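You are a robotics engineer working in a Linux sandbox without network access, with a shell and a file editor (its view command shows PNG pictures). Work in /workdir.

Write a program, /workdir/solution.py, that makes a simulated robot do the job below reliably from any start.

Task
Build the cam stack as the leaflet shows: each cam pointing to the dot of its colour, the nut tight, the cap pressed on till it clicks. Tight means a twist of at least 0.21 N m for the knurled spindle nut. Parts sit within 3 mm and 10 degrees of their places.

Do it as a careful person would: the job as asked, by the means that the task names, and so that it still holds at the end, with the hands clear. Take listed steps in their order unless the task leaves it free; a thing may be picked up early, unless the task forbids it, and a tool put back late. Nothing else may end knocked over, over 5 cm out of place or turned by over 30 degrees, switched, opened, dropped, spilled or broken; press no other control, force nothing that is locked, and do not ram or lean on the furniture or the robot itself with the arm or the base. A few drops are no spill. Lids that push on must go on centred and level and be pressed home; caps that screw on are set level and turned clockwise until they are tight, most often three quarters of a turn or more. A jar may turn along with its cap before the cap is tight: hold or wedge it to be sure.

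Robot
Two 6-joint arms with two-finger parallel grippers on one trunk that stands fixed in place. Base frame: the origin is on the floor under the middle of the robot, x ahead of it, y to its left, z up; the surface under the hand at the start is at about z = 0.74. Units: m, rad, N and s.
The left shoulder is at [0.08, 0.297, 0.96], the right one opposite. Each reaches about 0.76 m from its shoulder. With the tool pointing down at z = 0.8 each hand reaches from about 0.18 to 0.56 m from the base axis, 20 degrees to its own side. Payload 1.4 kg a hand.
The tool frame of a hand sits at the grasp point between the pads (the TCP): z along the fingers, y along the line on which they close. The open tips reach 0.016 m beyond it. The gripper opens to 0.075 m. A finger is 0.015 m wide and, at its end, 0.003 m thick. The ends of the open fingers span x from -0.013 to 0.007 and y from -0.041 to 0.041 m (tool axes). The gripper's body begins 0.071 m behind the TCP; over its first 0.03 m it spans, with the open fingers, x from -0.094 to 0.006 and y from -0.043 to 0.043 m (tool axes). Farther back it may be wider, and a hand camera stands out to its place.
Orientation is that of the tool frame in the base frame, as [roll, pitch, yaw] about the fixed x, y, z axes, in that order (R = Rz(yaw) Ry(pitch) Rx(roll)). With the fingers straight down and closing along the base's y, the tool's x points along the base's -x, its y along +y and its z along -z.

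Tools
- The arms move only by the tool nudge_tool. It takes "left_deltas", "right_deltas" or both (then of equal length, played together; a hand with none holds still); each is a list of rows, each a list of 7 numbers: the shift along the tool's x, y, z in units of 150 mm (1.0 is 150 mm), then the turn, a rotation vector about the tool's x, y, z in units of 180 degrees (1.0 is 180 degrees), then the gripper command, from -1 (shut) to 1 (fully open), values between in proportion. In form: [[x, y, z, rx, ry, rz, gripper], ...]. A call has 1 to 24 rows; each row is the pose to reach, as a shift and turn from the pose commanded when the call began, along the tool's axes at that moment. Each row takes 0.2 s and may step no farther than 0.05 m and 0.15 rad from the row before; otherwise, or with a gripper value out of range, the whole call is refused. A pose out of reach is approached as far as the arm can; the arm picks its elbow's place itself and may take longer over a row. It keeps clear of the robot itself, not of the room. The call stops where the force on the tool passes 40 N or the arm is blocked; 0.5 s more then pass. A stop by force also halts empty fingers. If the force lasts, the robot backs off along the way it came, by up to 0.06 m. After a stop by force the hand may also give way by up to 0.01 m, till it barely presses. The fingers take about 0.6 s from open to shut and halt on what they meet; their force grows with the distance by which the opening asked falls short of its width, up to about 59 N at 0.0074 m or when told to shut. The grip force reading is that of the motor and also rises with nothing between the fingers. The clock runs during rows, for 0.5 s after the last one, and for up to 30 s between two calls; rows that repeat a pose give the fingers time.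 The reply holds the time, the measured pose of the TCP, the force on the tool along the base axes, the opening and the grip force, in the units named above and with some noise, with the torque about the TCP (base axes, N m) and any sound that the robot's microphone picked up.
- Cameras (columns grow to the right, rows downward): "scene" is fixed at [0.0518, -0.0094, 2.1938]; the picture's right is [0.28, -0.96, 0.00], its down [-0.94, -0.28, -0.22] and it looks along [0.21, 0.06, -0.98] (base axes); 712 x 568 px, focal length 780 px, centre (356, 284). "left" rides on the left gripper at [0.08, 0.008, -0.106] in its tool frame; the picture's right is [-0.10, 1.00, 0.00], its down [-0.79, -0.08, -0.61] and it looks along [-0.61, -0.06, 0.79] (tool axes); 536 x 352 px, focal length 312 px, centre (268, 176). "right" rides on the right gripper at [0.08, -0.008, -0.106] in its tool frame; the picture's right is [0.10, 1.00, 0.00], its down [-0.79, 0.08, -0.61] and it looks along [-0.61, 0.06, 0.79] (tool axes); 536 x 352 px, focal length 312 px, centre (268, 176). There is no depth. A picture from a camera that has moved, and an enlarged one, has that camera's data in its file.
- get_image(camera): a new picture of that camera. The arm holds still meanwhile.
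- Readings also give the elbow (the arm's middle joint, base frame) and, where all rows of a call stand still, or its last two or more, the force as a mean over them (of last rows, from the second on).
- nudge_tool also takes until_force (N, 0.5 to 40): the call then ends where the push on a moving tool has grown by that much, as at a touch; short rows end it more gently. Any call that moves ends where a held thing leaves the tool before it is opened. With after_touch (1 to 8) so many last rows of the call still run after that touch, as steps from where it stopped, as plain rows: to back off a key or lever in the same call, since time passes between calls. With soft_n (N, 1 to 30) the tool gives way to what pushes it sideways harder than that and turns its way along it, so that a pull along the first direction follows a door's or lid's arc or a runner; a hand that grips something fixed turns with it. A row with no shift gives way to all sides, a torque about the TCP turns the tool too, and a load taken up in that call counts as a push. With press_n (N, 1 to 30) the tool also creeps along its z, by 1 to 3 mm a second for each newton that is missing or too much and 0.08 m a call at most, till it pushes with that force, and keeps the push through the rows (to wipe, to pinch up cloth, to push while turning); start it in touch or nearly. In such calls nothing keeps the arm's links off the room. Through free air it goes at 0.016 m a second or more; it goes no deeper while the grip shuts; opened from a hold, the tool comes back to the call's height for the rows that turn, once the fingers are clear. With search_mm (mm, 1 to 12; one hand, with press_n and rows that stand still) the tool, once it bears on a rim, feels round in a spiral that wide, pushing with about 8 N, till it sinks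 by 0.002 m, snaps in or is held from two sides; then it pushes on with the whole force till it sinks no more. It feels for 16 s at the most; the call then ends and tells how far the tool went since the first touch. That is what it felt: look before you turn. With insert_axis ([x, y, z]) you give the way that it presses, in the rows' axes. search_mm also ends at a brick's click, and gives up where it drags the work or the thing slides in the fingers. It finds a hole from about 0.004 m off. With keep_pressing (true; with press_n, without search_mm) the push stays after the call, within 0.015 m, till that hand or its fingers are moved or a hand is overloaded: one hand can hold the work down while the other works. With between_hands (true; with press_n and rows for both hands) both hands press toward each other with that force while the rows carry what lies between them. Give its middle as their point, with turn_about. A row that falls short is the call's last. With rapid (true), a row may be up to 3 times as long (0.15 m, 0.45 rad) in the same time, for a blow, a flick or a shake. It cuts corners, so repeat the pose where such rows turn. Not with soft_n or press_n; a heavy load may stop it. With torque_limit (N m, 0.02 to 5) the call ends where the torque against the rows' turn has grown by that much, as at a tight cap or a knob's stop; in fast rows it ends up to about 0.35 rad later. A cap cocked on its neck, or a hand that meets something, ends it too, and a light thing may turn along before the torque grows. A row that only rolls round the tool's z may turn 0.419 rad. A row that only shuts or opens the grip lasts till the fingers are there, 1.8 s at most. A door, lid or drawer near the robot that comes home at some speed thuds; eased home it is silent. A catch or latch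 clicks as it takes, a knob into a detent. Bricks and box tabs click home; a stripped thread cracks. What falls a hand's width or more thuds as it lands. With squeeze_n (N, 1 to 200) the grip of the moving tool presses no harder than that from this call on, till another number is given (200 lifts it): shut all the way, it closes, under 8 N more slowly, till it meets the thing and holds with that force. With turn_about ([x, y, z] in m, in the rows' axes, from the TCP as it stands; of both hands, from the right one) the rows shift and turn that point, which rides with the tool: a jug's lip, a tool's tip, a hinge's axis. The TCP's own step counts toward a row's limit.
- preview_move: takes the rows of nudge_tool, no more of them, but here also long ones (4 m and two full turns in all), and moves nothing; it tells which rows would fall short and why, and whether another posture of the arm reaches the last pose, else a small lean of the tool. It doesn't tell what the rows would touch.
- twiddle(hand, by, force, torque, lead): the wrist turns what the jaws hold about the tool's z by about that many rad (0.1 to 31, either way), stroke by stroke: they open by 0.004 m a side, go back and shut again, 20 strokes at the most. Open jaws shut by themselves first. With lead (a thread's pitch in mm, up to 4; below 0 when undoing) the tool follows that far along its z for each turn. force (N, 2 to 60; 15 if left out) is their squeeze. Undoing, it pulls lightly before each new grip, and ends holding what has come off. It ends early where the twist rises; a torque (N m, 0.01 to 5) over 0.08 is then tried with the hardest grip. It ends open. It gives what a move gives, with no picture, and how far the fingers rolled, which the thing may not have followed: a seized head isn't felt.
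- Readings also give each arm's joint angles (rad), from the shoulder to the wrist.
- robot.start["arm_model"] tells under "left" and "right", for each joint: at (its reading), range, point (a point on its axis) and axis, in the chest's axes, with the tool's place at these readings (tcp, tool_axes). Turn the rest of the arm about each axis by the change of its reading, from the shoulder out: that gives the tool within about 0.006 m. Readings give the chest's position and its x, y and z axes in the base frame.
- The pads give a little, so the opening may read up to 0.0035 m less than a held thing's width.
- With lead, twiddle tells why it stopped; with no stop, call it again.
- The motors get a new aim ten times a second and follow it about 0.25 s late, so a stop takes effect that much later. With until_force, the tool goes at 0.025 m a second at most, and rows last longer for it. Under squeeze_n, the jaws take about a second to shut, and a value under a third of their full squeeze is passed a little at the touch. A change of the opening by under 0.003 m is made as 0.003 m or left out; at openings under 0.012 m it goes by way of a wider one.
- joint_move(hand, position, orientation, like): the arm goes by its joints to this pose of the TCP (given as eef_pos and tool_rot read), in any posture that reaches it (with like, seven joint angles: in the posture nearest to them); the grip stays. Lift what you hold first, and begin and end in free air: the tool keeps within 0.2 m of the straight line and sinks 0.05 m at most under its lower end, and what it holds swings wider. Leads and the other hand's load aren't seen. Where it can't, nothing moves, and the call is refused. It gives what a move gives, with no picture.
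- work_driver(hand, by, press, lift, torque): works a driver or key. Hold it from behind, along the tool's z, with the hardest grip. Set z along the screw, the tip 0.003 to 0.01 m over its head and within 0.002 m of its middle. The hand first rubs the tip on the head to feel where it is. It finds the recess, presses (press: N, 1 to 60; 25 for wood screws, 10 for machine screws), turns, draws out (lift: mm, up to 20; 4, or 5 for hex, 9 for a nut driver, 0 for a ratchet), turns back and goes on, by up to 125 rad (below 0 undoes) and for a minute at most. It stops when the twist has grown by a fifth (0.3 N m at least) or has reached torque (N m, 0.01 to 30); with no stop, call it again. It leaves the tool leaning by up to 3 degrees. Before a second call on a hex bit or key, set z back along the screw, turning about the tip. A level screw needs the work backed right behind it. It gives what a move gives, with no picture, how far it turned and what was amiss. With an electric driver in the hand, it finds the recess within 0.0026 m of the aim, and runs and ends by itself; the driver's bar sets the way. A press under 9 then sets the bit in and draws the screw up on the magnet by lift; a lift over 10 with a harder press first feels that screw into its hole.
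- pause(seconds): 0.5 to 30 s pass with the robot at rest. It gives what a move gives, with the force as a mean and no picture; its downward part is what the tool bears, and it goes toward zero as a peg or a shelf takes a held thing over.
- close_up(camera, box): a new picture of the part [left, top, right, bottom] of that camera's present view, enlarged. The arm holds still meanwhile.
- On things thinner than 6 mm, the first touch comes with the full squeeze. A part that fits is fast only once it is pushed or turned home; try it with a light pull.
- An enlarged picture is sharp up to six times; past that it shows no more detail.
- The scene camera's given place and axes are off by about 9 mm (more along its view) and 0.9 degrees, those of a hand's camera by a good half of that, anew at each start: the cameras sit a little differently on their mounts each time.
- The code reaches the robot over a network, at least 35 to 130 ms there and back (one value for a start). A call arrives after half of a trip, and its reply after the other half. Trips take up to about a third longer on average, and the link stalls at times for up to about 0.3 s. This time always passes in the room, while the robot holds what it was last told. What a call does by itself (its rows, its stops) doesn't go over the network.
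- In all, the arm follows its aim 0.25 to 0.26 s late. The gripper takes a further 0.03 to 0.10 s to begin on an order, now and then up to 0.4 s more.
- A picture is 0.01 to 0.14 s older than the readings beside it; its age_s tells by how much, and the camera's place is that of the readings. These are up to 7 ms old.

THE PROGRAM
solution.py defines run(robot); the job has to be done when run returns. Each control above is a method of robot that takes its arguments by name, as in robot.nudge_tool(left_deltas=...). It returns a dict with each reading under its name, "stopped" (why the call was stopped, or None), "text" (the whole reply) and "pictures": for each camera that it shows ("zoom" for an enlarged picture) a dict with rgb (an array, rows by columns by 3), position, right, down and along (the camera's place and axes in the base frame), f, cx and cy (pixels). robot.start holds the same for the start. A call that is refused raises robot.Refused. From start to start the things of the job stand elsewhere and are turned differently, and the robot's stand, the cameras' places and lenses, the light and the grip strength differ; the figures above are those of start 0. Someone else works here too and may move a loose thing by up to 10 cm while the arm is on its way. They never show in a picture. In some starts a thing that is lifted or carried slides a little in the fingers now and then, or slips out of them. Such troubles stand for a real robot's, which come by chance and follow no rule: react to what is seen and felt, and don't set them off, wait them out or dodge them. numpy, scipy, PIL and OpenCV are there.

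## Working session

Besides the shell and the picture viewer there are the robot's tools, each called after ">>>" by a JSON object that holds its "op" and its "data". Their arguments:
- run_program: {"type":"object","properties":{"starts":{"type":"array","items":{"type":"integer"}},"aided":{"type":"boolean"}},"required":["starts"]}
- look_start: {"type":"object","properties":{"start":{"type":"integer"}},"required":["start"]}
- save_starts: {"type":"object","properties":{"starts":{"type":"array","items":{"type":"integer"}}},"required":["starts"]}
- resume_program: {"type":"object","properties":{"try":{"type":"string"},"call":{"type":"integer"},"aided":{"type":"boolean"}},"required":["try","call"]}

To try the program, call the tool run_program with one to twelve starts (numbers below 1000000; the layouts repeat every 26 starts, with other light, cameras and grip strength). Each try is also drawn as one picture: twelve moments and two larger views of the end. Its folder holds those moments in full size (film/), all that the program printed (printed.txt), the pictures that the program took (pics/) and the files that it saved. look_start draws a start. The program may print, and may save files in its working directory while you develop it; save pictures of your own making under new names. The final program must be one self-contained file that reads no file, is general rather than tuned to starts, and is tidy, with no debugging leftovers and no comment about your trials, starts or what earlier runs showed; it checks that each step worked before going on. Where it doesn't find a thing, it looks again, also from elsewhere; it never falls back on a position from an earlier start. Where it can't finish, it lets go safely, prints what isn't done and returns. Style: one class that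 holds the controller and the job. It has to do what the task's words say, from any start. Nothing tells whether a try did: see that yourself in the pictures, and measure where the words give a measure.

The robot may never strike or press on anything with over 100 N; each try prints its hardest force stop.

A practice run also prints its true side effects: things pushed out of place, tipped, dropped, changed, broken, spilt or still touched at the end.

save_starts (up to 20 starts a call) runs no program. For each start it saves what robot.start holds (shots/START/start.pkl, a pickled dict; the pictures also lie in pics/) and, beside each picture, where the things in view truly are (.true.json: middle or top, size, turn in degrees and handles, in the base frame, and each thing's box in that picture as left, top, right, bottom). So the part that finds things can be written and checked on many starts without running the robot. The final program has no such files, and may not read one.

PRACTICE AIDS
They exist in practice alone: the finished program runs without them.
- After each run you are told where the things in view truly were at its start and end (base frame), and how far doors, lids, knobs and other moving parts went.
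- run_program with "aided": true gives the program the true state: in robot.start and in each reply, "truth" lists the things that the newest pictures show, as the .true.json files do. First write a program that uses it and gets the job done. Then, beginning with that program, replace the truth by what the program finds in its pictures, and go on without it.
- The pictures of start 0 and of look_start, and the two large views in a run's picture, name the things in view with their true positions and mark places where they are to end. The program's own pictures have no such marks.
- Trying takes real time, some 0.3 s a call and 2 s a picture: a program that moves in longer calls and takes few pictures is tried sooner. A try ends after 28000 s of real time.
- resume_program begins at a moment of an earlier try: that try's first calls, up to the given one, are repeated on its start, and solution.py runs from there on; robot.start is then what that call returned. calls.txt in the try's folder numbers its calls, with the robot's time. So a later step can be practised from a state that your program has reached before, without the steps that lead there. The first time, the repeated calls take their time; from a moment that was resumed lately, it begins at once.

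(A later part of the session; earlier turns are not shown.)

View /tmp/a.png

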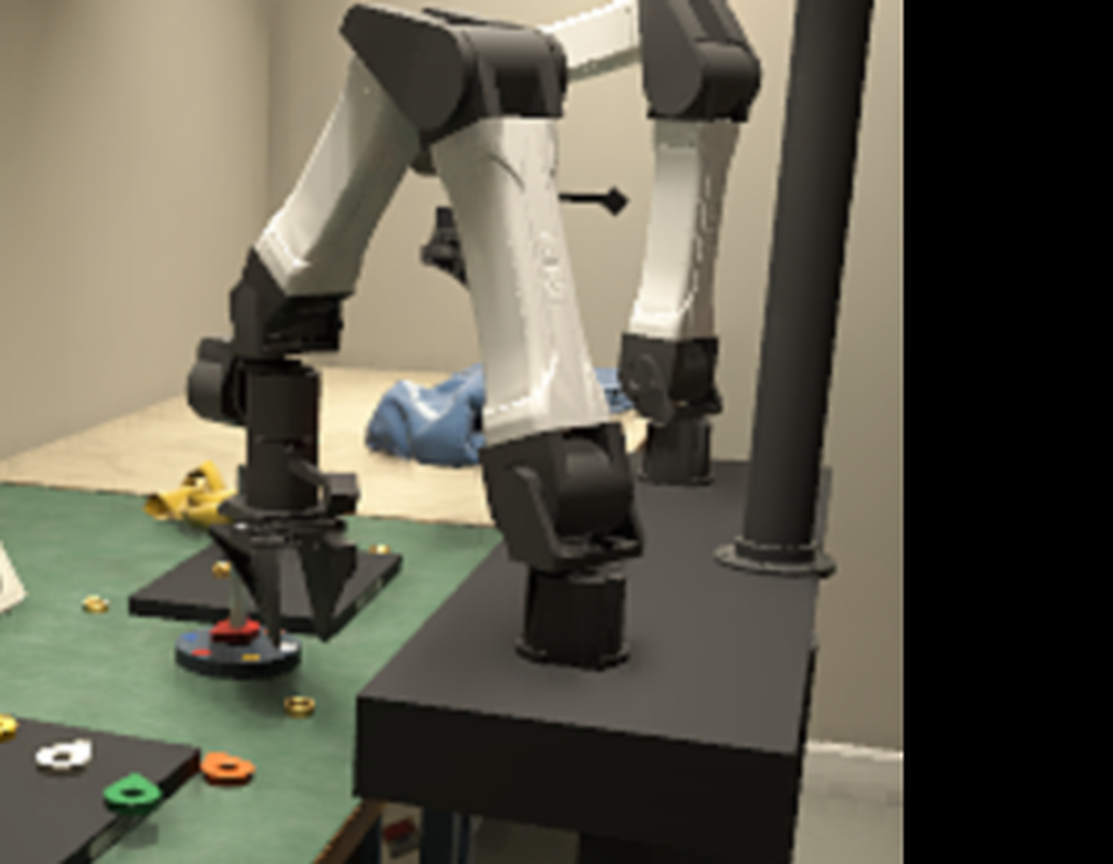

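```bash
cd /workdir/runs && for p in 10:157 13:357 17:222 19:425 2:170 2:332 6:228 20:425 20:475; do s=${p%:*}; c=${p#*:}; echo "== $p"; awk -v c=$c '$1+0>=c-13 && $1+0<=c+1' 041_start$s/log.txt | grep -v learn | cut -c1-150 | tail -9; done
```

```text
== 10:157
 145   identify cam 0.56 ring 0.29 sleeve 0.27 nut 0.12 cap 0.24 [-6.4 -0.4  2. ] tilt 128
 147   identify cam 0.49 ring 0.38 sleeve 0.32 nut 0.30 cap 0.19 [-6.4 -3.6  3.5] tilt 79
 148  pick cam left cost 5.3 tilt -1 span 9 elbow 1.58 [396.4 117.5 758.5]
 150    refit cam 0.40 [-0.3 -0.7 -1.6|-3.3 1.1 -0.7]
 153   eased [-0.2 -1.5 -0.1|-0.1 0.1 0.1]
 155   shut 0.0 pad [397.8 119.8 770.8] F [1.2, -0.6, -0.4]
 157  picked False width 21.0 
 158   identify cam 0.30 ring 0.17 sleeve 0.18 nut 0.31 cap 0.21 [ 10.7 -18.1 -15.8] tilt 10
== 13:357
 344   slid to 101.7 [0.0 -1.0 3.8|-0.0 -0.0 0.3] F 2.6
 350 ON SPINDLE blue 0.77 [0.3 0.6 -1.5|-0.1 0.2 -0.0]
 350 DONE blue t 590
 350 neg not on spindle ring 0.14 [0.1 -0.0 -0.7|-0.2 0.2 -0.0]
 353   identify cam 0.18 ring 0.72 sleeve 0.60 nut 0.34 cap 0.23 [ 7.7 -0.2 -0. ] tilt 1
 354  pick ring right cost 1.7 tilt 9 span 24 elbow 1.49 [ 461.4 -444.9  762.8]
 356    refit ring 0.14 [-0.7 0.1 0.3|-0.8 2.8 -0.1]
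 357  picked False width 36.0 
 358   identify cam 0.11 ring 0.18 sleeve 0.13 nut 0.14 cap 0.16 [ 5.  21.1  7.5] tilt 94
== 17:222
 209   slid to 95.9 [1.4 1.3 2.0|0.6 -0.3 -0.1] F 3.5
 215 ON SPINDLE ring 0.74 [-0.3 -0.3 -0.2|0.0 0.0 -0.3]
 215 DONE ring t 390
 215 neg not on spindle green 0.11 [-0.0 -0.1 10.8|-0.0 0.1 -2.2]
 218   identify cam 0.83 ring 0.34 sleeve 0.27 nut 0.28 cap 0.01 [ 5.8 -1.7 -0.4] tilt 2
 219  pick cam left cost 2.2 tilt 6 span 36 elbow 2.33 [327.6 352.4 745. ]
 221    refit cam 0.76 [0.7 2.6 -2.1|-0.8 0.3 -0.0]
 222  picked False width 47.6 
 223   identify cam 0.78 ring 0.28 sleeve 0.32 nut 0.25 cap 0.01 [ 0.2 -0.6  0.2] tilt 2
== 19:425
 412 ON SPINDLE blue 0.75 [0.3 0.4 -0.9|-0.6 -0.2 -0.7]
 412 DONE blue t 686
 412 neg not on spindle ring 0.22 [-0.0 0.1 5.2|-0.1 0.3 -0.0]
 414   identify cam 0.32 ring 0.25 sleeve 0.17 nut 0.06 cap 0.14 [11.3 -9.8  2. ] tilt 152
 421   identify cam 0.34 ring 0.61 sleeve 0.37 nut 0.29 cap 0.21 [-0.8 -0.2  0.2] tilt 94
 422  pick ring left cost 5.6 tilt -14 span 24 elbow 1.07 [ 322.7 -220.9  752.2]
 424    refit ring 0.34 [-0.3 -0.7 -1.7|0.3 6.3 0.2]
 425  picked False width 36.0 
 426   identify cam 0.14 ring 0.60 sleeve 0.41 nut 0.29 cap 0.20 [ 3.2  1.7 -0. ] tilt 94
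== 2:170
 157   identify cam 0.38 ring 0.79 sleeve 0.41 nut 0.33 cap 0.01 [0.  0.1 0. ] tilt 0
 159   identify cam 0.31 ring 0.75 sleeve 0.50 nut 0.35 cap 0.15 [-2.6  1.9  0.4] tilt 2
 161   identify cam 0.41 ring 0.75 sleeve 0.37 nut 0.41 cap 0.03 [ 1.2 -1.8 -0.3] tilt 1
 164   identify cam 0.24 ring 0.73 sleeve 0.51 nut 0.37 cap 0.00 [-2.   1.9  0.2] tilt 2
 166   identify cam 0.38 ring 0.76 sleeve 0.42 nut 0.41 cap 0.04 [ 1.4 -1.1 -0.2] tilt 0
 167  pick ring right cost 2.9 tilt 16 span 24 elbow 2.51 [ 322.3 -298.3  744.6]
 169    refit ring 0.84 [0.2 -0.2 -1.2|0.1 -0.0 0.3]
 170  picked False width 35.5 
 171   identify cam 0.30 ring 0.78 sleeve 0.49 nut 0.31 cap 0.01 [1.7 0.5 0.1] tilt 1
== 2:332
 319   slid to 100.2 [-1.2 -0.8 0.1|-0.2 0.2 0.1] F 3.2
 325 ON SPINDLE ring 0.75 [0.2 0.3 0.0|-0.0 -0.3 -0.4]
 325 DONE ring t 551
 325 neg not on spindle blue 0.14 [-0.0 0.1 0.1|0.0 0.2 0.3]
 328   identify cam 0.51 ring 0.15 sleeve 0.17 nut 0.19 cap 0.01 [ 9.2 -2.  -1.5] tilt 24
 329  pick cam left cost 2.5 tilt 48 span 36 elbow 0.88 [536.6 407.1 751.4]
 331    refit cam 0.85 [-2.0 -0.8 0.1|-0.1 0.2 -0.5]
 332  picked False width 47.5 
 333   identify cam 0.51 ring 0.14 sleeve 0.21 nut 0.23 cap 0.01 [0.6 2.6 0. ] tilt 24
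== 6:228
 216   identify cam 0.15 ring 0.64 sleeve 0.28 nut 0.29 cap 0.15 [-0.4  7.7 -0.3] tilt 1
 217  pick ring right cost 3.0 tilt 19 span 24 elbow 0.68 [ 619.1 -259.4  744.7]
 219    refit ring 0.59 [0.2 -2.7 -0.4|0.3 -0.7 8.8]
 223   eased [2.2 1.1 1.8|0.4 -0.5 -0.1]
 226   shut 0.0 pad [ 625.  -262.3  756.9] F [2.0, 0.6, 1.0]
 228  picked False width 36.1 
 229   identify cam 0.20 ring 0.69 sleeve 0.29 nut 0.30 cap 0.00 [ 3.1 -1.1  0. ] tilt 1
== 20:425
 412    refit ring 0.58 [1.0 2.2 -3.2|1.6 -1.3 -0.2]
 415   eased [0.8 -0.5 1.3|0.1 -0.6 0.1]
 418   shut 22.3 pad [ 419.3 -372.6  752.4] F [-1.9, -2.2, 0.9]
 418   gripped [ 4.1 -0.7 13. ]
 420    refit ring 0.78 [-0.5 2.2 2.3|-0.4 -4.5 3.3]
 425 PUT BACK
 425  picked False width 36.5 
 426   identify cam 0.37 ring 0.48 sleeve 0.33 nut 0.32 cap 0.01 [ 0.5 -0.9  0.2] tilt 58
== 20:475
 463    refit cam 0.81 [-0.7 -3.4 -9.4|28.6 -2.2 -1.5]
 467   eased [-0.8 -0.9 -0.4|-0.2 0.2 0.0]
 468   shut 34.3 pad [467.6 313.7 766.1] F [-8.4, -0.4, 1.7]
 468   gripped [ 4.   1.9 13.3]
 470    refit cam 0.71 [-1.1 5.1 0.5|-1.3 0.3 -18.0]
 475 PUT BACK
 475  picked False width 48.2 
 476   identify cam 0.58 ring 0.15 sleeve 0.24 nut 0.24 cap 0.00 [ 1.3  7.6 -0.1] tilt 2
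```

```bash
cd /workdir && rm -rf dev_bak_041 && mkdir dev_bak_041 && cp dev/*.py dev/*.sh dev_bak_041/ && cd dev && cat head.py init.py v1.py shapes.py end.py
```

```text
import itertools
from types import SimpleNamespace as Record

import cv2
import numpy as np
from scipy.optimize import linear_sum_assignment
from scipy.spatial.transform import Rotation

MM = 0.001
DEG = np.pi / 180
UP = np.array([0.0, 0.0, 1.0])
DOWN = np.diag([-1.0, 1.0, -1.0])


def unit(v):
    return v / np.maximum(np.linalg.norm(v, axis=-1, keepdims=True), 1e-12)


def wrap(angle):
    return (angle + np.pi) % (2 * np.pi) - np.pi


def spin(vector):
    return cv2.Rodrigues(np.asarray(vector, float))[0]


def spin_of(matrix):
    return Rotation.from_matrix(matrix).as_rotvec()


def rot_x(a):
    return np.array([[1, 0, 0], [0, np.cos(a), -np.sin(a)], [0, np.sin(a), np.cos(a)]])


def rot_y(a):
    return np.array([[np.cos(a), 0, np.sin(a)], [0, 1, 0], [-np.sin(a), 0, np.cos(a)]])


def rot_z(a):
    return np.array([[np.cos(a), -np.sin(a), 0], [np.sin(a), np.cos(a), 0], [0, 0, 1]])


def frame(position=(0, 0, 0), rotation=np.eye(3)):
    pose = np.eye(4)
    pose[:3, :3], pose[:3, 3] = rotation, position
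    return pose


def inverse(pose):
    return frame(-pose[:3, :3].T @ pose[:3, 3], pose[:3, :3].T)


def apply(pose, points):
    return np.asarray(points) @ pose[:3, :3].T + pose[:3, 3]


def moved(pose, step):
    """The pose shifted by step[:3] and turned about its own origin by step[3:], both in outer axes."""
    return frame(pose[:3, 3] + step[:3], spin(step[3:]) @ pose[:3, :3])


def gap(target, pose):
    """The step that moved() needs to bring pose to target."""
    return np.r_[target[:3, 3] - pose[:3, 3], spin_of(target[:3, :3] @ pose[:3, :3].T)]


def angle_between(a, b):
    return np.arccos(np.clip(unit(a) @ unit(b), -1, 1))


def turn_onto(a, b):
    """The least rotation that turns direction a onto direction b."""
    axis = np.cross(a, b)
    if np.linalg.norm(axis) < 1e-9:
        axis = np.cross(a, [0.6, 0.48, 0.64])
    return spin(unit(axis) * angle_between(a, b))


def aimed(azimuth, tilt, roll=0.0):
    """The tool pointing down, its fingers tilted out toward the azimuth and then rolled to the side."""
    return rot_z(azimuth) @ rot_y(-tilt) @ rot_x(roll) @ DOWN


def raised(pose, height):
    return frame(pose[:3, 3] + height * UP, pose[:3, :3])


def heading(vector):
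    return np.arctan2(vector[1], vector[0])



class CamStacker:
    """Builds the cam stack.

    The joint readings are off by a few degrees, so each look at the stand or the table also refines an estimate
    of those errors; parts are measured against the fingers, and the fingers against the stand.
    """

    def __init__(self, robot):
        self.robot = robot
        self.kinds = self.make_kinds()
        self.assembly, self.board = self.stand_shape(), self.board_shape()
        self.stacked = []
        self.idle = [0.09] * 2
        self.parts, self.boards, self.bare = [], [], None
        self.surveys = self.fumbles = 0
        # For each arm six joint offsets, six of play and six of the camera's mount; then the stand's x, y and yaw.
        self.errors = np.zeros(39)
        self.doubt = np.diag(np.square(([0.035] * 6 + [PLAY] * 6 + [0.005] * 3 + [0.007] * 3) * 2 + [1, 1, 3]))
        self.arms = [self.make_arm('left', 1, 0), self.make_arm('right', -1, 18)]
        self.hand, self.reply, self.sounds = self.arms[0], robot.start, ''
        self.berth, self.lost, self.unchecked, self.clicked = np.zeros(2), None, False, False
    # ------------------------------------------------------------------ shapes

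    @staticmethod
    def lathe(profile, angles=None, closed=True, spacing=1.0, faint=()):
        """Edge samples of a body given by loops (radius, height) in mm; a radius may vary with the angle."""
        angles = np.arange(72) * 5 * DEG if angles is None else angles
        loops = np.array([np.c_[r * np.cos(angles), r * np.sin(angles), np.full(len(angles), z)] for r, z in profile])
        ahead = np.roll(loops, -1, axis=1)
        normals = unit(np.cross(np.roll(ahead, -1, axis=0) - loops, np.roll(loops, -1, axis=0) - ahead))
        rows = []
        for k in range(len(loops)):
            if closed or 0 < k < len(loops) - 1:
                length = np.linalg.norm(ahead[k] - loops[k], axis=1)
                rows.append(np.c_[(loops[k] + ahead[k]) / 2, unit(ahead[k] - loops[k]), normals[k - 1], normals[k],
                                  length, np.full(len(angles), 0.3 if k in faint else 1.0)])
            rise = loops[(k + 1) % len(loops)] - loops[k]
            if (closed or k < len(loops) - 1) and abs(rise[0, 2]) > 1.2:
                count = int(np.ceil(abs(rise[0, 2]) / spacing))
                for share in (np.arange(count) + 0.5) / count:
                    rows.append(np.c_[loops[k] + share * rise, unit(rise), np.roll(normals[k], 1, axis=0), normals[k],
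                                      np.linalg.norm(rise, axis=1) / count, np.ones(len(angles))])
        return np.vstack(rows)

    @staticmethod
    def shape(edges, slabs):
        """A shape from edge samples and from solid slabs (bottom, top, inner radius, outer radius), all in mm."""
        creased = np.einsum('ij,ij->i', edges[:, 6:9], edges[:, 9:12]) < np.cos(25 * DEG)
        slabs = [(z0 * MM, z1 * MM, np.broadcast_to(r0, 360) * MM, np.broadcast_to(r1, 360) * MM)
                 for z0, z1, r0, r1 in slabs]
        points = edges[:, :3] * MM
        middle = (points.min(axis=0) + points.max(axis=0)) / 2
        return Record(points=points, tangents=edges[:, 3:6], left=edges[:, 6:9], right=edges[:, 9:12],
                      length=edges[:, 12] * MM, trust=edges[:, 13], creased=creased, slabs=slabs,
                      middle=middle, span=np.linalg.norm(points - middle, axis=1).max())

    @staticmethod
    def hexagon(flats, angles):
        return flats / 2 / np.cos(angles % (60 * DEG) - 30 * DEG)

    @staticmethod
    def teardrop(base, nose, tip, angles):
        """Radius of the hull of a circle at the origin and a smaller one whose far side lies at tip."""
        normals = np.arange(1440) * 0.25 * DEG
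        support = np.maximum(base, (tip - nose) * np.cos(normals) + nose)
        return (support / np.maximum(np.cos(angles[:, None] - normals), 1e-6)).min(axis=1)

    @staticmethod
    def hidden(points, eye, bodies):
        """Which points are screened from the eye by one of the (shape, pose) bodies."""
        blocked = np.zeros(len(points), bool)
        for shape, pose in bodies:
            back = inverse(pose)
            start = apply(back, points)
            way = unit(apply(back, eye) - start)
            rate = np.where(np.abs(way[:, 2]) < 1e-6, 1e-6, way[:, 2])
            level = np.maximum(np.einsum('ij,ij->i', way[:, :2], way[:, :2]), 1e-9)
            nearest = -np.einsum('ij,ij->i', start[:, :2], way[:, :2]) / level
            miss = np.linalg.norm(start[:, :2] + nearest[:, None] * way[:, :2], axis=1)
            for bottom, top, inner, outer in shape.slabs:
                half = np.sqrt(np.maximum(outer.max() ** 2 - miss ** 2, 0) / level)
                a, b = (bottom - start[:, 2]) / rate, (top - start[:, 2]) / rate
                enter = np.maximum(np.maximum(np.minimum(a, b), nearest - half), 0.3 * MM)
                leave = np.minimum(np.maximum(a, b), nearest + half)
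                rays = np.flatnonzero((leave > enter) & ~blocked)
                steps = enter[rays, None] + (leave - enter)[rays, None] * np.linspace(0.01, 0.99, 9)
                x = start[rays, 0, None] + steps * way[rays, 0, None]
                y = start[rays, 1, None] + steps * way[rays, 1, None]
                sector, radius = np.rint(np.arctan2(y, x) / DEG).astype(int) % 360, np.hypot(x, y)
                blocked[rays] = ((radius > inner[sector]) & (radius < outer[sector])).any(axis=1)
        return blocked

    def visible(self, shape, pose, eye, others=()):
        """Indices of the edge samples that show from the eye, and whether each lies on an outline."""
        towards = apply(inverse(pose), eye) - shape.points
        left = np.einsum('ij,ij->i', shape.left, towards) > 0
        right = np.einsum('ij,ij->i', shape.right, towards) > 0
        index = np.flatnonzero((left != right) | (left & shape.creased))
        index = index[~self.hidden(apply(pose, shape.points[index]), eye, [(shape, pose), *others])]
        return index, (left != right)[index]

    # ---------------------------------------------------------------- pictures

    @staticmethod
    def make_view(picture, pose):
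        """A picture with the pose of its camera (columns: right, down, along, position)."""
        rgb = np.asarray(picture['rgb'])
        return Record(rgb=rgb, smooth=cv2.GaussianBlur(rgb.astype(np.float32), (0, 0), 0.8), pose=pose, f=picture['f'],
                      centre=np.array([picture['cx'], picture['cy']]) - 0.5, size=np.array(rgb.shape[1::-1]),
                      free=np.ones(rgb.shape[:2], bool))

    @staticmethod
    def project(view, points):
        local = apply(inverse(view.pose), points)
        return view.centre + view.f * local[..., :2] / np.maximum(local[..., 2:], 1e-3)

    @staticmethod
    def ray(view, pixels):
        flat = (np.asarray(pixels, float) - view.centre) / view.f
        return unit(np.concatenate([flat, np.ones_like(flat[..., :1])], axis=-1)) @ view.pose[:3, :3].T

    def on_plane(self, view, pixels, height):
        way = self.ray(view, pixels)
        return view.pose[:3, 3] + way * (height - view.pose[2, 3]) / np.minimum(way[..., 2:], -1e-3)

    def outline(self, view, shape, pose, index):
        """Pixels, unit normals, pixel lengths and pose Jacobians of edge samples, and which are in free view."""
        points = apply(pose, shape.points[index])
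        local = apply(inverse(view.pose), points)
        depth = np.maximum(local[:, 2:], 1e-3)
        flat = local[:, :2] / depth
        pixels = view.centre + view.f * flat
        tangent = shape.tangents[index] @ (view.pose[:3, :3].T @ pose[:3, :3]).T
        tangent = view.f * (tangent[:, :2] - flat * tangent[:, 2:]) / depth
        normals = unit(tangent[:, ::-1] * [1, -1])
        pull = (view.f * np.c_[normals, -(normals * flat).sum(axis=1)] / depth) @ view.pose[:3, :3].T
        inside = ((pixels > 3) & (pixels < view.size - 4)).all(axis=1) & (local[:, 2] > 0.02)
        inside[inside] = view.free[pixels[inside, 1].astype(int), pixels[inside, 0].astype(int)]
        return (pixels, normals, np.linalg.norm(tangent, axis=1) * shape.length[index],
                np.c_[pull, np.cross(points - pose[:3, 3], pull)], inside)

    @staticmethod
    def contrast(view, pixels, normals, span):
        """Colour contrast across edges, at whole-pixel offsets from -span to span along their normals."""
        offsets = np.arange(-span - 1, span + 2)
        line = (pixels[:, None] + offsets[:, None] * normals[:, None]).astype(np.float32)
        side = (normals[:, None, ::-1] * [1.5, -1.5]).astype(np.float32)
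        colour = sum(cv2.remap(view.smooth, line + k * side, None, cv2.INTER_LINEAR, borderMode=cv2.BORDER_REPLICATE)
                     for k in (-1, 0, 1)) / 3
        change = colour[:, 2:] - colour[:, :-2]
        grey = change.mean(axis=2)
        hue = ((change - grey[..., None]) ** 2).sum(axis=2)
        return np.sqrt(grey ** 2 + hue) / (colour.mean(axis=(1, 2))[:, None] + 30)

    def edge_offsets(self, view, pixels, normals, sigma):
        """Offset and strength of the likeliest edge near each sample."""
        span = int(2.5 * sigma) + 2
        level = self.contrast(view, pixels, normals, span)
        low, mid, high = level[:, :-2], level[:, 1:-1], level[:, 2:]
        place = np.arange(-span + 1, span) + np.clip(0.5 * (high - low) / np.maximum(2 * mid - low - high, 1e-6), -1, 1)
        strength = np.where((mid >= low) & (mid > high), mid ** 2 / (mid ** 2 + 0.04 ** 2), 0)
        best = np.argmax(strength * np.sqrt(mid) * np.exp(-0.5 * (place / sigma) ** 2), axis=1)
        rows = np.arange(len(pixels))
        return place[rows, best], strength[rows, best]

    def fit(self, views, shape, pose, sigmas=(8, 5, 3, 2, 1.5, 1.2), others=(), prior=None):
        """Draws the shape's edges onto the pictures' edges. prior is a pose with the inverse covariance of its error."""
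        found = Record(pose=pose, score=0.0, seen=0.0, info=np.zeros((6, 6)))
        for sigma in sigmas:
            sets = []
            shown = {}
            for view in views:
                eye = view.pose[:3, 3]
                if eye.tobytes() not in shown:
                    shown[eye.tobytes()] = self.visible(shape, pose, eye, others)
                index, rim = shown[eye.tobytes()]
                pixels, normals, length, jacobian, inside = self.outline(view, shape, pose, index)
                if inside.sum() > 5:
                    offset, strength = self.edge_offsets(view, pixels[inside], normals[inside], sigma)
                    weight = np.minimum(length, 5) * np.where(rim, 1, 0.6 * shape.trust[index])
                    sets.append(np.c_[jacobian[inside], offset, strength, weight[inside], normals[inside]])
                    found.seen = max(found.seen if len(sets) > 1 else 0, length[inside].sum() / length.sum())
            if not sets:
                return Record(pose=pose, score=0.0, seen=0.0, info=np.zeros((6, 6)))
            data = np.vstack(sets)
            jacobian, offset, strength, weight = data[:, :6], data[:, 6], data[:, 7], data[:, 8]
            damping = np.diag([1 / 0.01 ** 2] * 3 + [1 / 0.3 ** 2] * 3)
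            step = np.zeros(6)
            for scale in (sigma, 0.7 * sigma, 0.5 * sigma, 0.5 * sigma):
                trust = weight * strength / (1 + ((offset - jacobian @ step) / scale) ** 2) ** 2 / (10 * sigma ** 2)
                found.info = (jacobian.T * trust) @ jacobian
                system, push = found.info + damping, jacobian.T @ (trust * offset)
                if prior is not None:
                    system, push = system + prior[1], push + prior[1] @ gap(prior[0], pose)
                step = np.linalg.solve(system, push)
            pose = found.pose = moved(pose, step)
            hits = strength * np.exp(-0.5 * ((offset - jacobian @ step) / 1.0) ** 2)
            ways = weight[:, None] * (data[:, 9:] @ WAYS) ** 2 + 1e-9
            found.score = (hits @ ways / ways.sum(axis=0)).min()
        return found


    def cam_shape(self):
        angles = np.unique(np.r_[0:360:5, 1:10:2, 351:360:2]) * DEG
        every = np.arange(360) * DEG
        rim, hole, mouth = self.teardrop(18, 5, 31, angles), self.hexagon(14.3, angles), self.hexagon(16.3, angles)
        edges = self.lathe([(rim, -4.45), (rim, 4.45), (mouth, 4.45), (hole, 3.45), (hole, -3.45), (mouth, -4.45)], angles)
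        return self.shape(edges, [(-4.35, 4.35, self.hexagon(16.5, every), self.teardrop(17.8, 4.8, 30.8, every)),
                                  (-3.45, 3.45, self.hexagon(14.5, every), 17)])

    def tube_shape(self, outer, inner, half, ease=0.5, bevel=0.8):
        edges = self.lathe([(outer - ease, -half), (outer, ease - half), (outer, half - ease), (outer - ease, half),
                            (inner + bevel, half), (inner, half - bevel), (inner, bevel - half), (inner + bevel, -half)])
        return self.shape(edges, [(0.1 - half, half - 0.1, inner + bevel + 0.1, outer - ease - 0.1),
                                  (bevel - half, half - bevel, inner + 0.1, outer - 0.1)])

    def nut_shape(self):
        edges = self.lathe([(10, -7.5), (10, -2.4), (14.9, -2.4), (15.7, -1.6), (15.7, 6.7), (14.9, 7.5), (5.95, 7.5),
                            (5.15, 6.7), (5.15, -6.7), (5.95, -7.5)], faint=(3, 4))
        return self.shape(edges, [(-2.3, 7.4, 6.05, 14.8), (-1.6, 6.7, 5.25, 15.6), (-7.4, -2.2, 5.95, 9.9)])

    def cap_shape(self):
        edges = self.lathe([(0.01, 1), (4.05, 1), (4.05, -10.1), (4.8, -10.85), (10.85, -10.85), (10.85, -5.1), (13.9, -3.65),
                            (14.6, -2.95), (14.6, 8.2), (12.2, 10.85), (0.01, 10.85)], closed=False, faint=(6, 7, 8))
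        return self.shape(edges, [(-10.75, -5, 4.8, 10.75), (-5.1, 10.75, -1, 10.75), (-2.95, 8.2, -1, 14.5)])

    def stand_shape(self):
        angles = np.arange(72) * 5 * DEG
        six = self.hexagon(13.92, angles)
        deck, step, shoulder, thread, top = np.array([DECK, STEP, HEX_TOP, THREAD_TOP, PIN_TOP]) / MM
        edges = [self.lathe([(1, 2), (53.5, 2), (53.5, deck - 1.2), (52.3, deck), (1, deck)], np.arange(180) * 2 * DEG, False, 2, (2, 3)),
                 self.lathe([(20, deck + 0.3), (11.7, deck + 0.3), (11.7, step), (1, step)], angles, False, 2),
                 self.lathe([(11.7, step), (six, step), (six, shoulder - 2), (6.15, shoulder), (4.92, shoulder), (4.92, thread),
                             (3.97, thread + 0.01), (3.97, top - 1.3), (2.67, top), (0.01, top)], angles, False, 2, (2, 3, 4, 5, 6))]
        for centre in DOT_PLACES / MM:
            dot = self.lathe([(7.5, deck - 1), (7.5, deck), (0.01, deck)], angles[::2], False)
            dot[:, :2] += centre[:2]
            dot[:, 6:9] = -UP
            edges.append(dot)
        return self.shape(np.vstack(edges), [(0.1, deck - 1.2, -1, 53.4), (deck - 1, step - 0.1, -1, 11.6),
                                             (step, shoulder - 2, -1, self.hexagon(13.6, np.arange(360) * DEG)),
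                                             (shoulder - 2, thread, -1, 4.8), (thread, top - 1.3, -1, 3.85)])

    @staticmethod
    def strokes(corners, left, right, spacing):
        """Edge samples along the straight lines between corners, with the normals of the faces that meet there."""
        rows = []
        for a, b in zip(corners, corners[1:]):
            count = int(np.linalg.norm(b - a) / spacing) + 1
            rows += [np.r_[a + (b - a) * (k + 0.5) / count, unit(b - a), left, right, np.linalg.norm(b - a) / count, 1] for k in range(count)]
        return rows

    def board_shape(self):
        corners = np.array([[1, 1, 0], [-1, 1, 0], [-1, -1, 0], [1, -1, 0], [1, 1, 0]]) * BOARD / MM
        rows = [self.strokes([a + level * UP * BOARD / MM, b + level * UP * BOARD / MM], unit(a + b), level * UP, 4)
                for a, b in zip(corners, corners[1:]) for level in (-1, 1)]
        reach = np.abs(np.c_[np.cos(np.arange(360) * DEG), np.sin(np.arange(360) * DEG)] / BOARD[:2]).max(axis=1)
        return self.shape(np.vstack(rows), [(-BOARD[2] / MM, BOARD[2] / MM, -1, 1 / reach / MM)])

    def finger_shape(self):
        sides = [(FINGER + [0, OPEN / 2, 0]) * [1, side, 1] / MM for side in (1, -1)]
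        return self.shape(np.vstack([self.strokes(corners, [1, 0, 0], [-1, 0, 0], 1) for corners in sides]), [])


def run(robot):
    CamStacker(robot).run()
```

```bash
cd /workdir/dev && cat v2.py
```

```text
    @staticmethod
    def edge_maps(image):
        """For eight directions of the normal, how clearly an edge runs at each pixel."""
        image = cv2.GaussianBlur(image.astype(np.float32), (0, 0), 0.6)
        light = cv2.blur(image.mean(axis=2), (7, 7)) + 30
        slopes = []
        for order in ((1, 0), (0, 1)):
            slope = cv2.Sobel(image, cv2.CV_32F, *order) / 4
            grey = slope.mean(axis=2, keepdims=True)
            slopes.append(np.concatenate([grey, slope - grey], axis=2) / light[..., None])
        xx, xy, yy = (slopes[0] ** 2).sum(axis=2), (slopes[0] * slopes[1]).sum(axis=2), (slopes[1] ** 2).sum(axis=2)
        across = [np.sqrt(np.maximum(np.cos(a) ** 2 * xx + np.sin(2 * a) * xy + np.sin(a) ** 2 * yy, 0))
                  for a in np.arange(8) * np.pi / 8]
        maps = []
        for k in range(8):
            clear = np.maximum(across[k] - across[k - 4], 0).astype(np.float32)
            facing = (clear / (across[k] + 1e-6)).astype(np.float32)
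            level = clear ** 2 / (clear ** 2 + 0.06 ** 2) * facing
            maps.append(cv2.GaussianBlur(level, (0, 0), 0.8))
        return np.array(maps)

    @staticmethod
    def slide(maps, pixels, normals, span):
        """The mean edge response of a set of samples for every shift up to span pixels."""
        size = 2 * span + 1
        windows = np.lib.stride_tricks.sliding_window_view(maps, (size, size), axis=(1, 2))
        corner = np.clip(np.rint(pixels).astype(int) - span, 0, np.array(windows.shape[2:0:-1]) - 1)
        bins = np.rint(np.arctan2(normals[..., 1], normals[..., 0]) * 8 / np.pi).astype(int) % 8
        return windows[bins, corner[..., 1], corner[..., 0]].mean(axis=-3)


    def make_templates(self, shape, views):
        """The shape's edges as seen from each (elevation, azimuth), turned in the picture in steps of ten degrees."""
        turns, points, normals, lengths = [], [], [], []
        for polar, azimuth in views:
            rotation = rot_x(np.pi - polar * DEG) @ rot_z(-azimuth * DEG)
            index, rim = self.visible(shape, frame([0, 0, 0.3] - rotation @ shape.middle, rotation), np.zeros(3))
            tangents = (shape.tangents[index] @ rotation.T)[:, :2]
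            weight = np.cumsum(np.linalg.norm(tangents, axis=1) * shape.length[index] * np.where(rim, 1, 0.6 * shape.trust[index]))
            chosen = np.searchsorted(weight, (np.arange(56) + 0.5) / 56 * weight[-1])
            for roll in np.arange(36) * 10 * DEG:
                turns.append(rot_z(roll) @ rotation)
                points.append(((shape.points[index[chosen]] - shape.middle) @ turns[-1].T)[:, :2])
                normals.append(tangents[chosen] @ rot_z(roll + np.pi / 2)[:2, :2].T)
                lengths.append(weight[-1])
        return Record(turns=np.array(turns), points=np.array(points), normals=np.array(normals),
                      merit=(np.array(lengths) / max(lengths)) ** 0.3)

    def patch(self, view, point, scale, half):
        """The view as a camera turned straight at the point would show it, at scale pixels to the metre."""
        eye = view.pose[:3, 3]
        pose = frame(eye, turn_onto(view.pose[:3, 2], point - eye) @ view.pose[:3, :3])
        aimed = Record(pose=pose, f=scale * np.linalg.norm(point - eye), centre=np.array([half, half]))
        pixels = self.project(view, eye + self.ray(aimed, np.dstack(np.mgrid[:2 * half + 1, :2 * half + 1][::-1]))).astype(np.float32)
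        source = cv2.GaussianBlur(view.rgb, (0, 0), max(0.4 * view.f / aimed.f, 0.3))
        rgb = cv2.remap(source, pixels, None, cv2.INTER_LINEAR, borderMode=cv2.BORDER_REPLICATE)
        result = self.make_view(dict(rgb=rgb, f=aimed.f, cx=half + 0.5, cy=half + 0.5), pose)
        result.free = cv2.remap(view.free.astype(np.uint8), pixels, None, cv2.INTER_NEAREST) > 0
        return result

    @staticmethod
    def steadiness(pose):
        """Most parts lie level or stand on edge; a leaning one is less likely."""
        lean = np.arccos(min(abs(pose[2, 2]), 1))
        return 0.72 + 0.28 * np.exp(-(min(lean, np.pi / 2 - lean) / (12 * DEG)) ** 4)

    def search(self, view, kind, point, slack=0.007, lying=True):
        """The best fit of a kind of part near the point, whichever way it may be turned."""
        scale = 26 / kind.shape.span
        span = int(slack * scale) + 1
        patch = self.patch(view, point, scale, 32 + span)
        maps = np.array([cv2.dilate(level, np.ones((2, 2))) for level in self.edge_maps(patch.rgb)])
        maps = np.where(cv2.erode(patch.free.astype(np.uint8), np.ones((5, 5))), maps, np.float32(0.15))
        stock = kind.templates
        pixels = stock.points * scale + patch.centre + 0.5
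        scores = np.concatenate([self.slide(maps, pixels[k:k + 200], stock.normals[k:k + 200], span) for k in range(0, len(pixels), 200)])
        scores = scores.reshape(len(pixels), -1)
        merit = scores.max(axis=1) * stock.merit
        turns = patch.pose[:3, :3] @ stock.turns
        level = np.abs(turns[:, 2, 2]) > np.cos(13 * DEG)
        fits = []
        for attempt in range(5):
            k = np.argmax(merit * level if attempt == 0 else merit)
            shift = np.array(np.unravel_index(scores[k].argmax(), (2 * span + 1,) * 2))[::-1] - span
            middle = patch.pose[:3, 3] + self.ray(patch, patch.centre + shift) * patch.f / scale
            pose = frame(middle - turns[k] @ kind.shape.middle, turns[k])
            fits.append(self.fit([patch], kind.shape, pose, (2, 1.5, 1.2), prior=(pose, ROUGH_PRIOR)))
            fits[-1].merit = stock.merit[k]
            same = turns[:, :, 2] @ turns[k, :, 2]
            same = np.abs(same) if kind.flips else same
            same = np.minimum(same, turns[:, :, 0] @ turns[k, :, 0]) if kind.keyed else same
            merit = np.where(same > np.cos(18 * DEG), 0, merit)
        ratio = max(view.f / patch.f, 1)
        fits.sort(key=lambda found: -found.score * found.merit * self.steadiness(found.pose) ** lying)
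        way = unit(point - view.pose[:3, 3])
        axis = fits[0].pose[:3, 2]
        mirrored = moved(fits[0].pose, np.r_[0, 0, 0, spin_of(turn_onto(axis, axis - 2 * (axis @ way) * way))])
        if abs(axis @ way) < 0.4:
            fits[2] = Record(pose=mirrored, merit=fits[0].merit)
        finer = []
        for rough in fits[:3]:
            finer.append(self.fit([view], kind.shape, rough.pose, (1.5 * ratio, ratio, 1.5, 1.2), prior=(rough.pose, ROUGH_PRIOR)))
            finer[-1].merit = rough.merit * self.steadiness(finer[-1].pose) ** lying
        return max(finer, key=lambda found: found.score * found.merit)

    def make_kinds(self):
        """Each kind of part: its radius, half its height, the band of its side that is gripped, and its symmetry."""
        half_globe = [(polar, 0) for polar in (0, 14, 27, 39, 50, 60, 70, 80, 89)]
        globe = half_globe + [(180 - polar, 0) for polar, _ in half_globe]
        every_side = [(polar, azimuth) for polar, _ in half_globe
                      for azimuth in np.linspace(0, 360, int(1 + 17 * np.sin(polar * DEG)), endpoint=False)]
        kinds = {}
        for name, shape, radius, half, band, views in (
                ('cam', self.cam_shape(), 0.018, 0.0045, (-0.0045, 0.0045), every_side),
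                ('ring', self.tube_shape(12, 8.2, 4.5), 0.012, 0.0045, (-0.0045, 0.0045), half_globe),
                ('sleeve', self.tube_shape(9, 4.25, 7), 0.009, 0.007, (-0.007, 0.007), half_globe),
                ('nut', self.nut_shape(), 0.016, 0.0075, (-0.0025, 0.0075), globe),
                ('cap', self.cap_shape(), 0.015, 0.011, (-0.003, 0.0085), globe)):
            kinds[name] = Record(name=name, shape=shape, radius=radius, half=half, band=band, keyed=name == 'cam',
                                 flips=views is not globe, templates=self.make_templates(shape, views))
        return kinds
```

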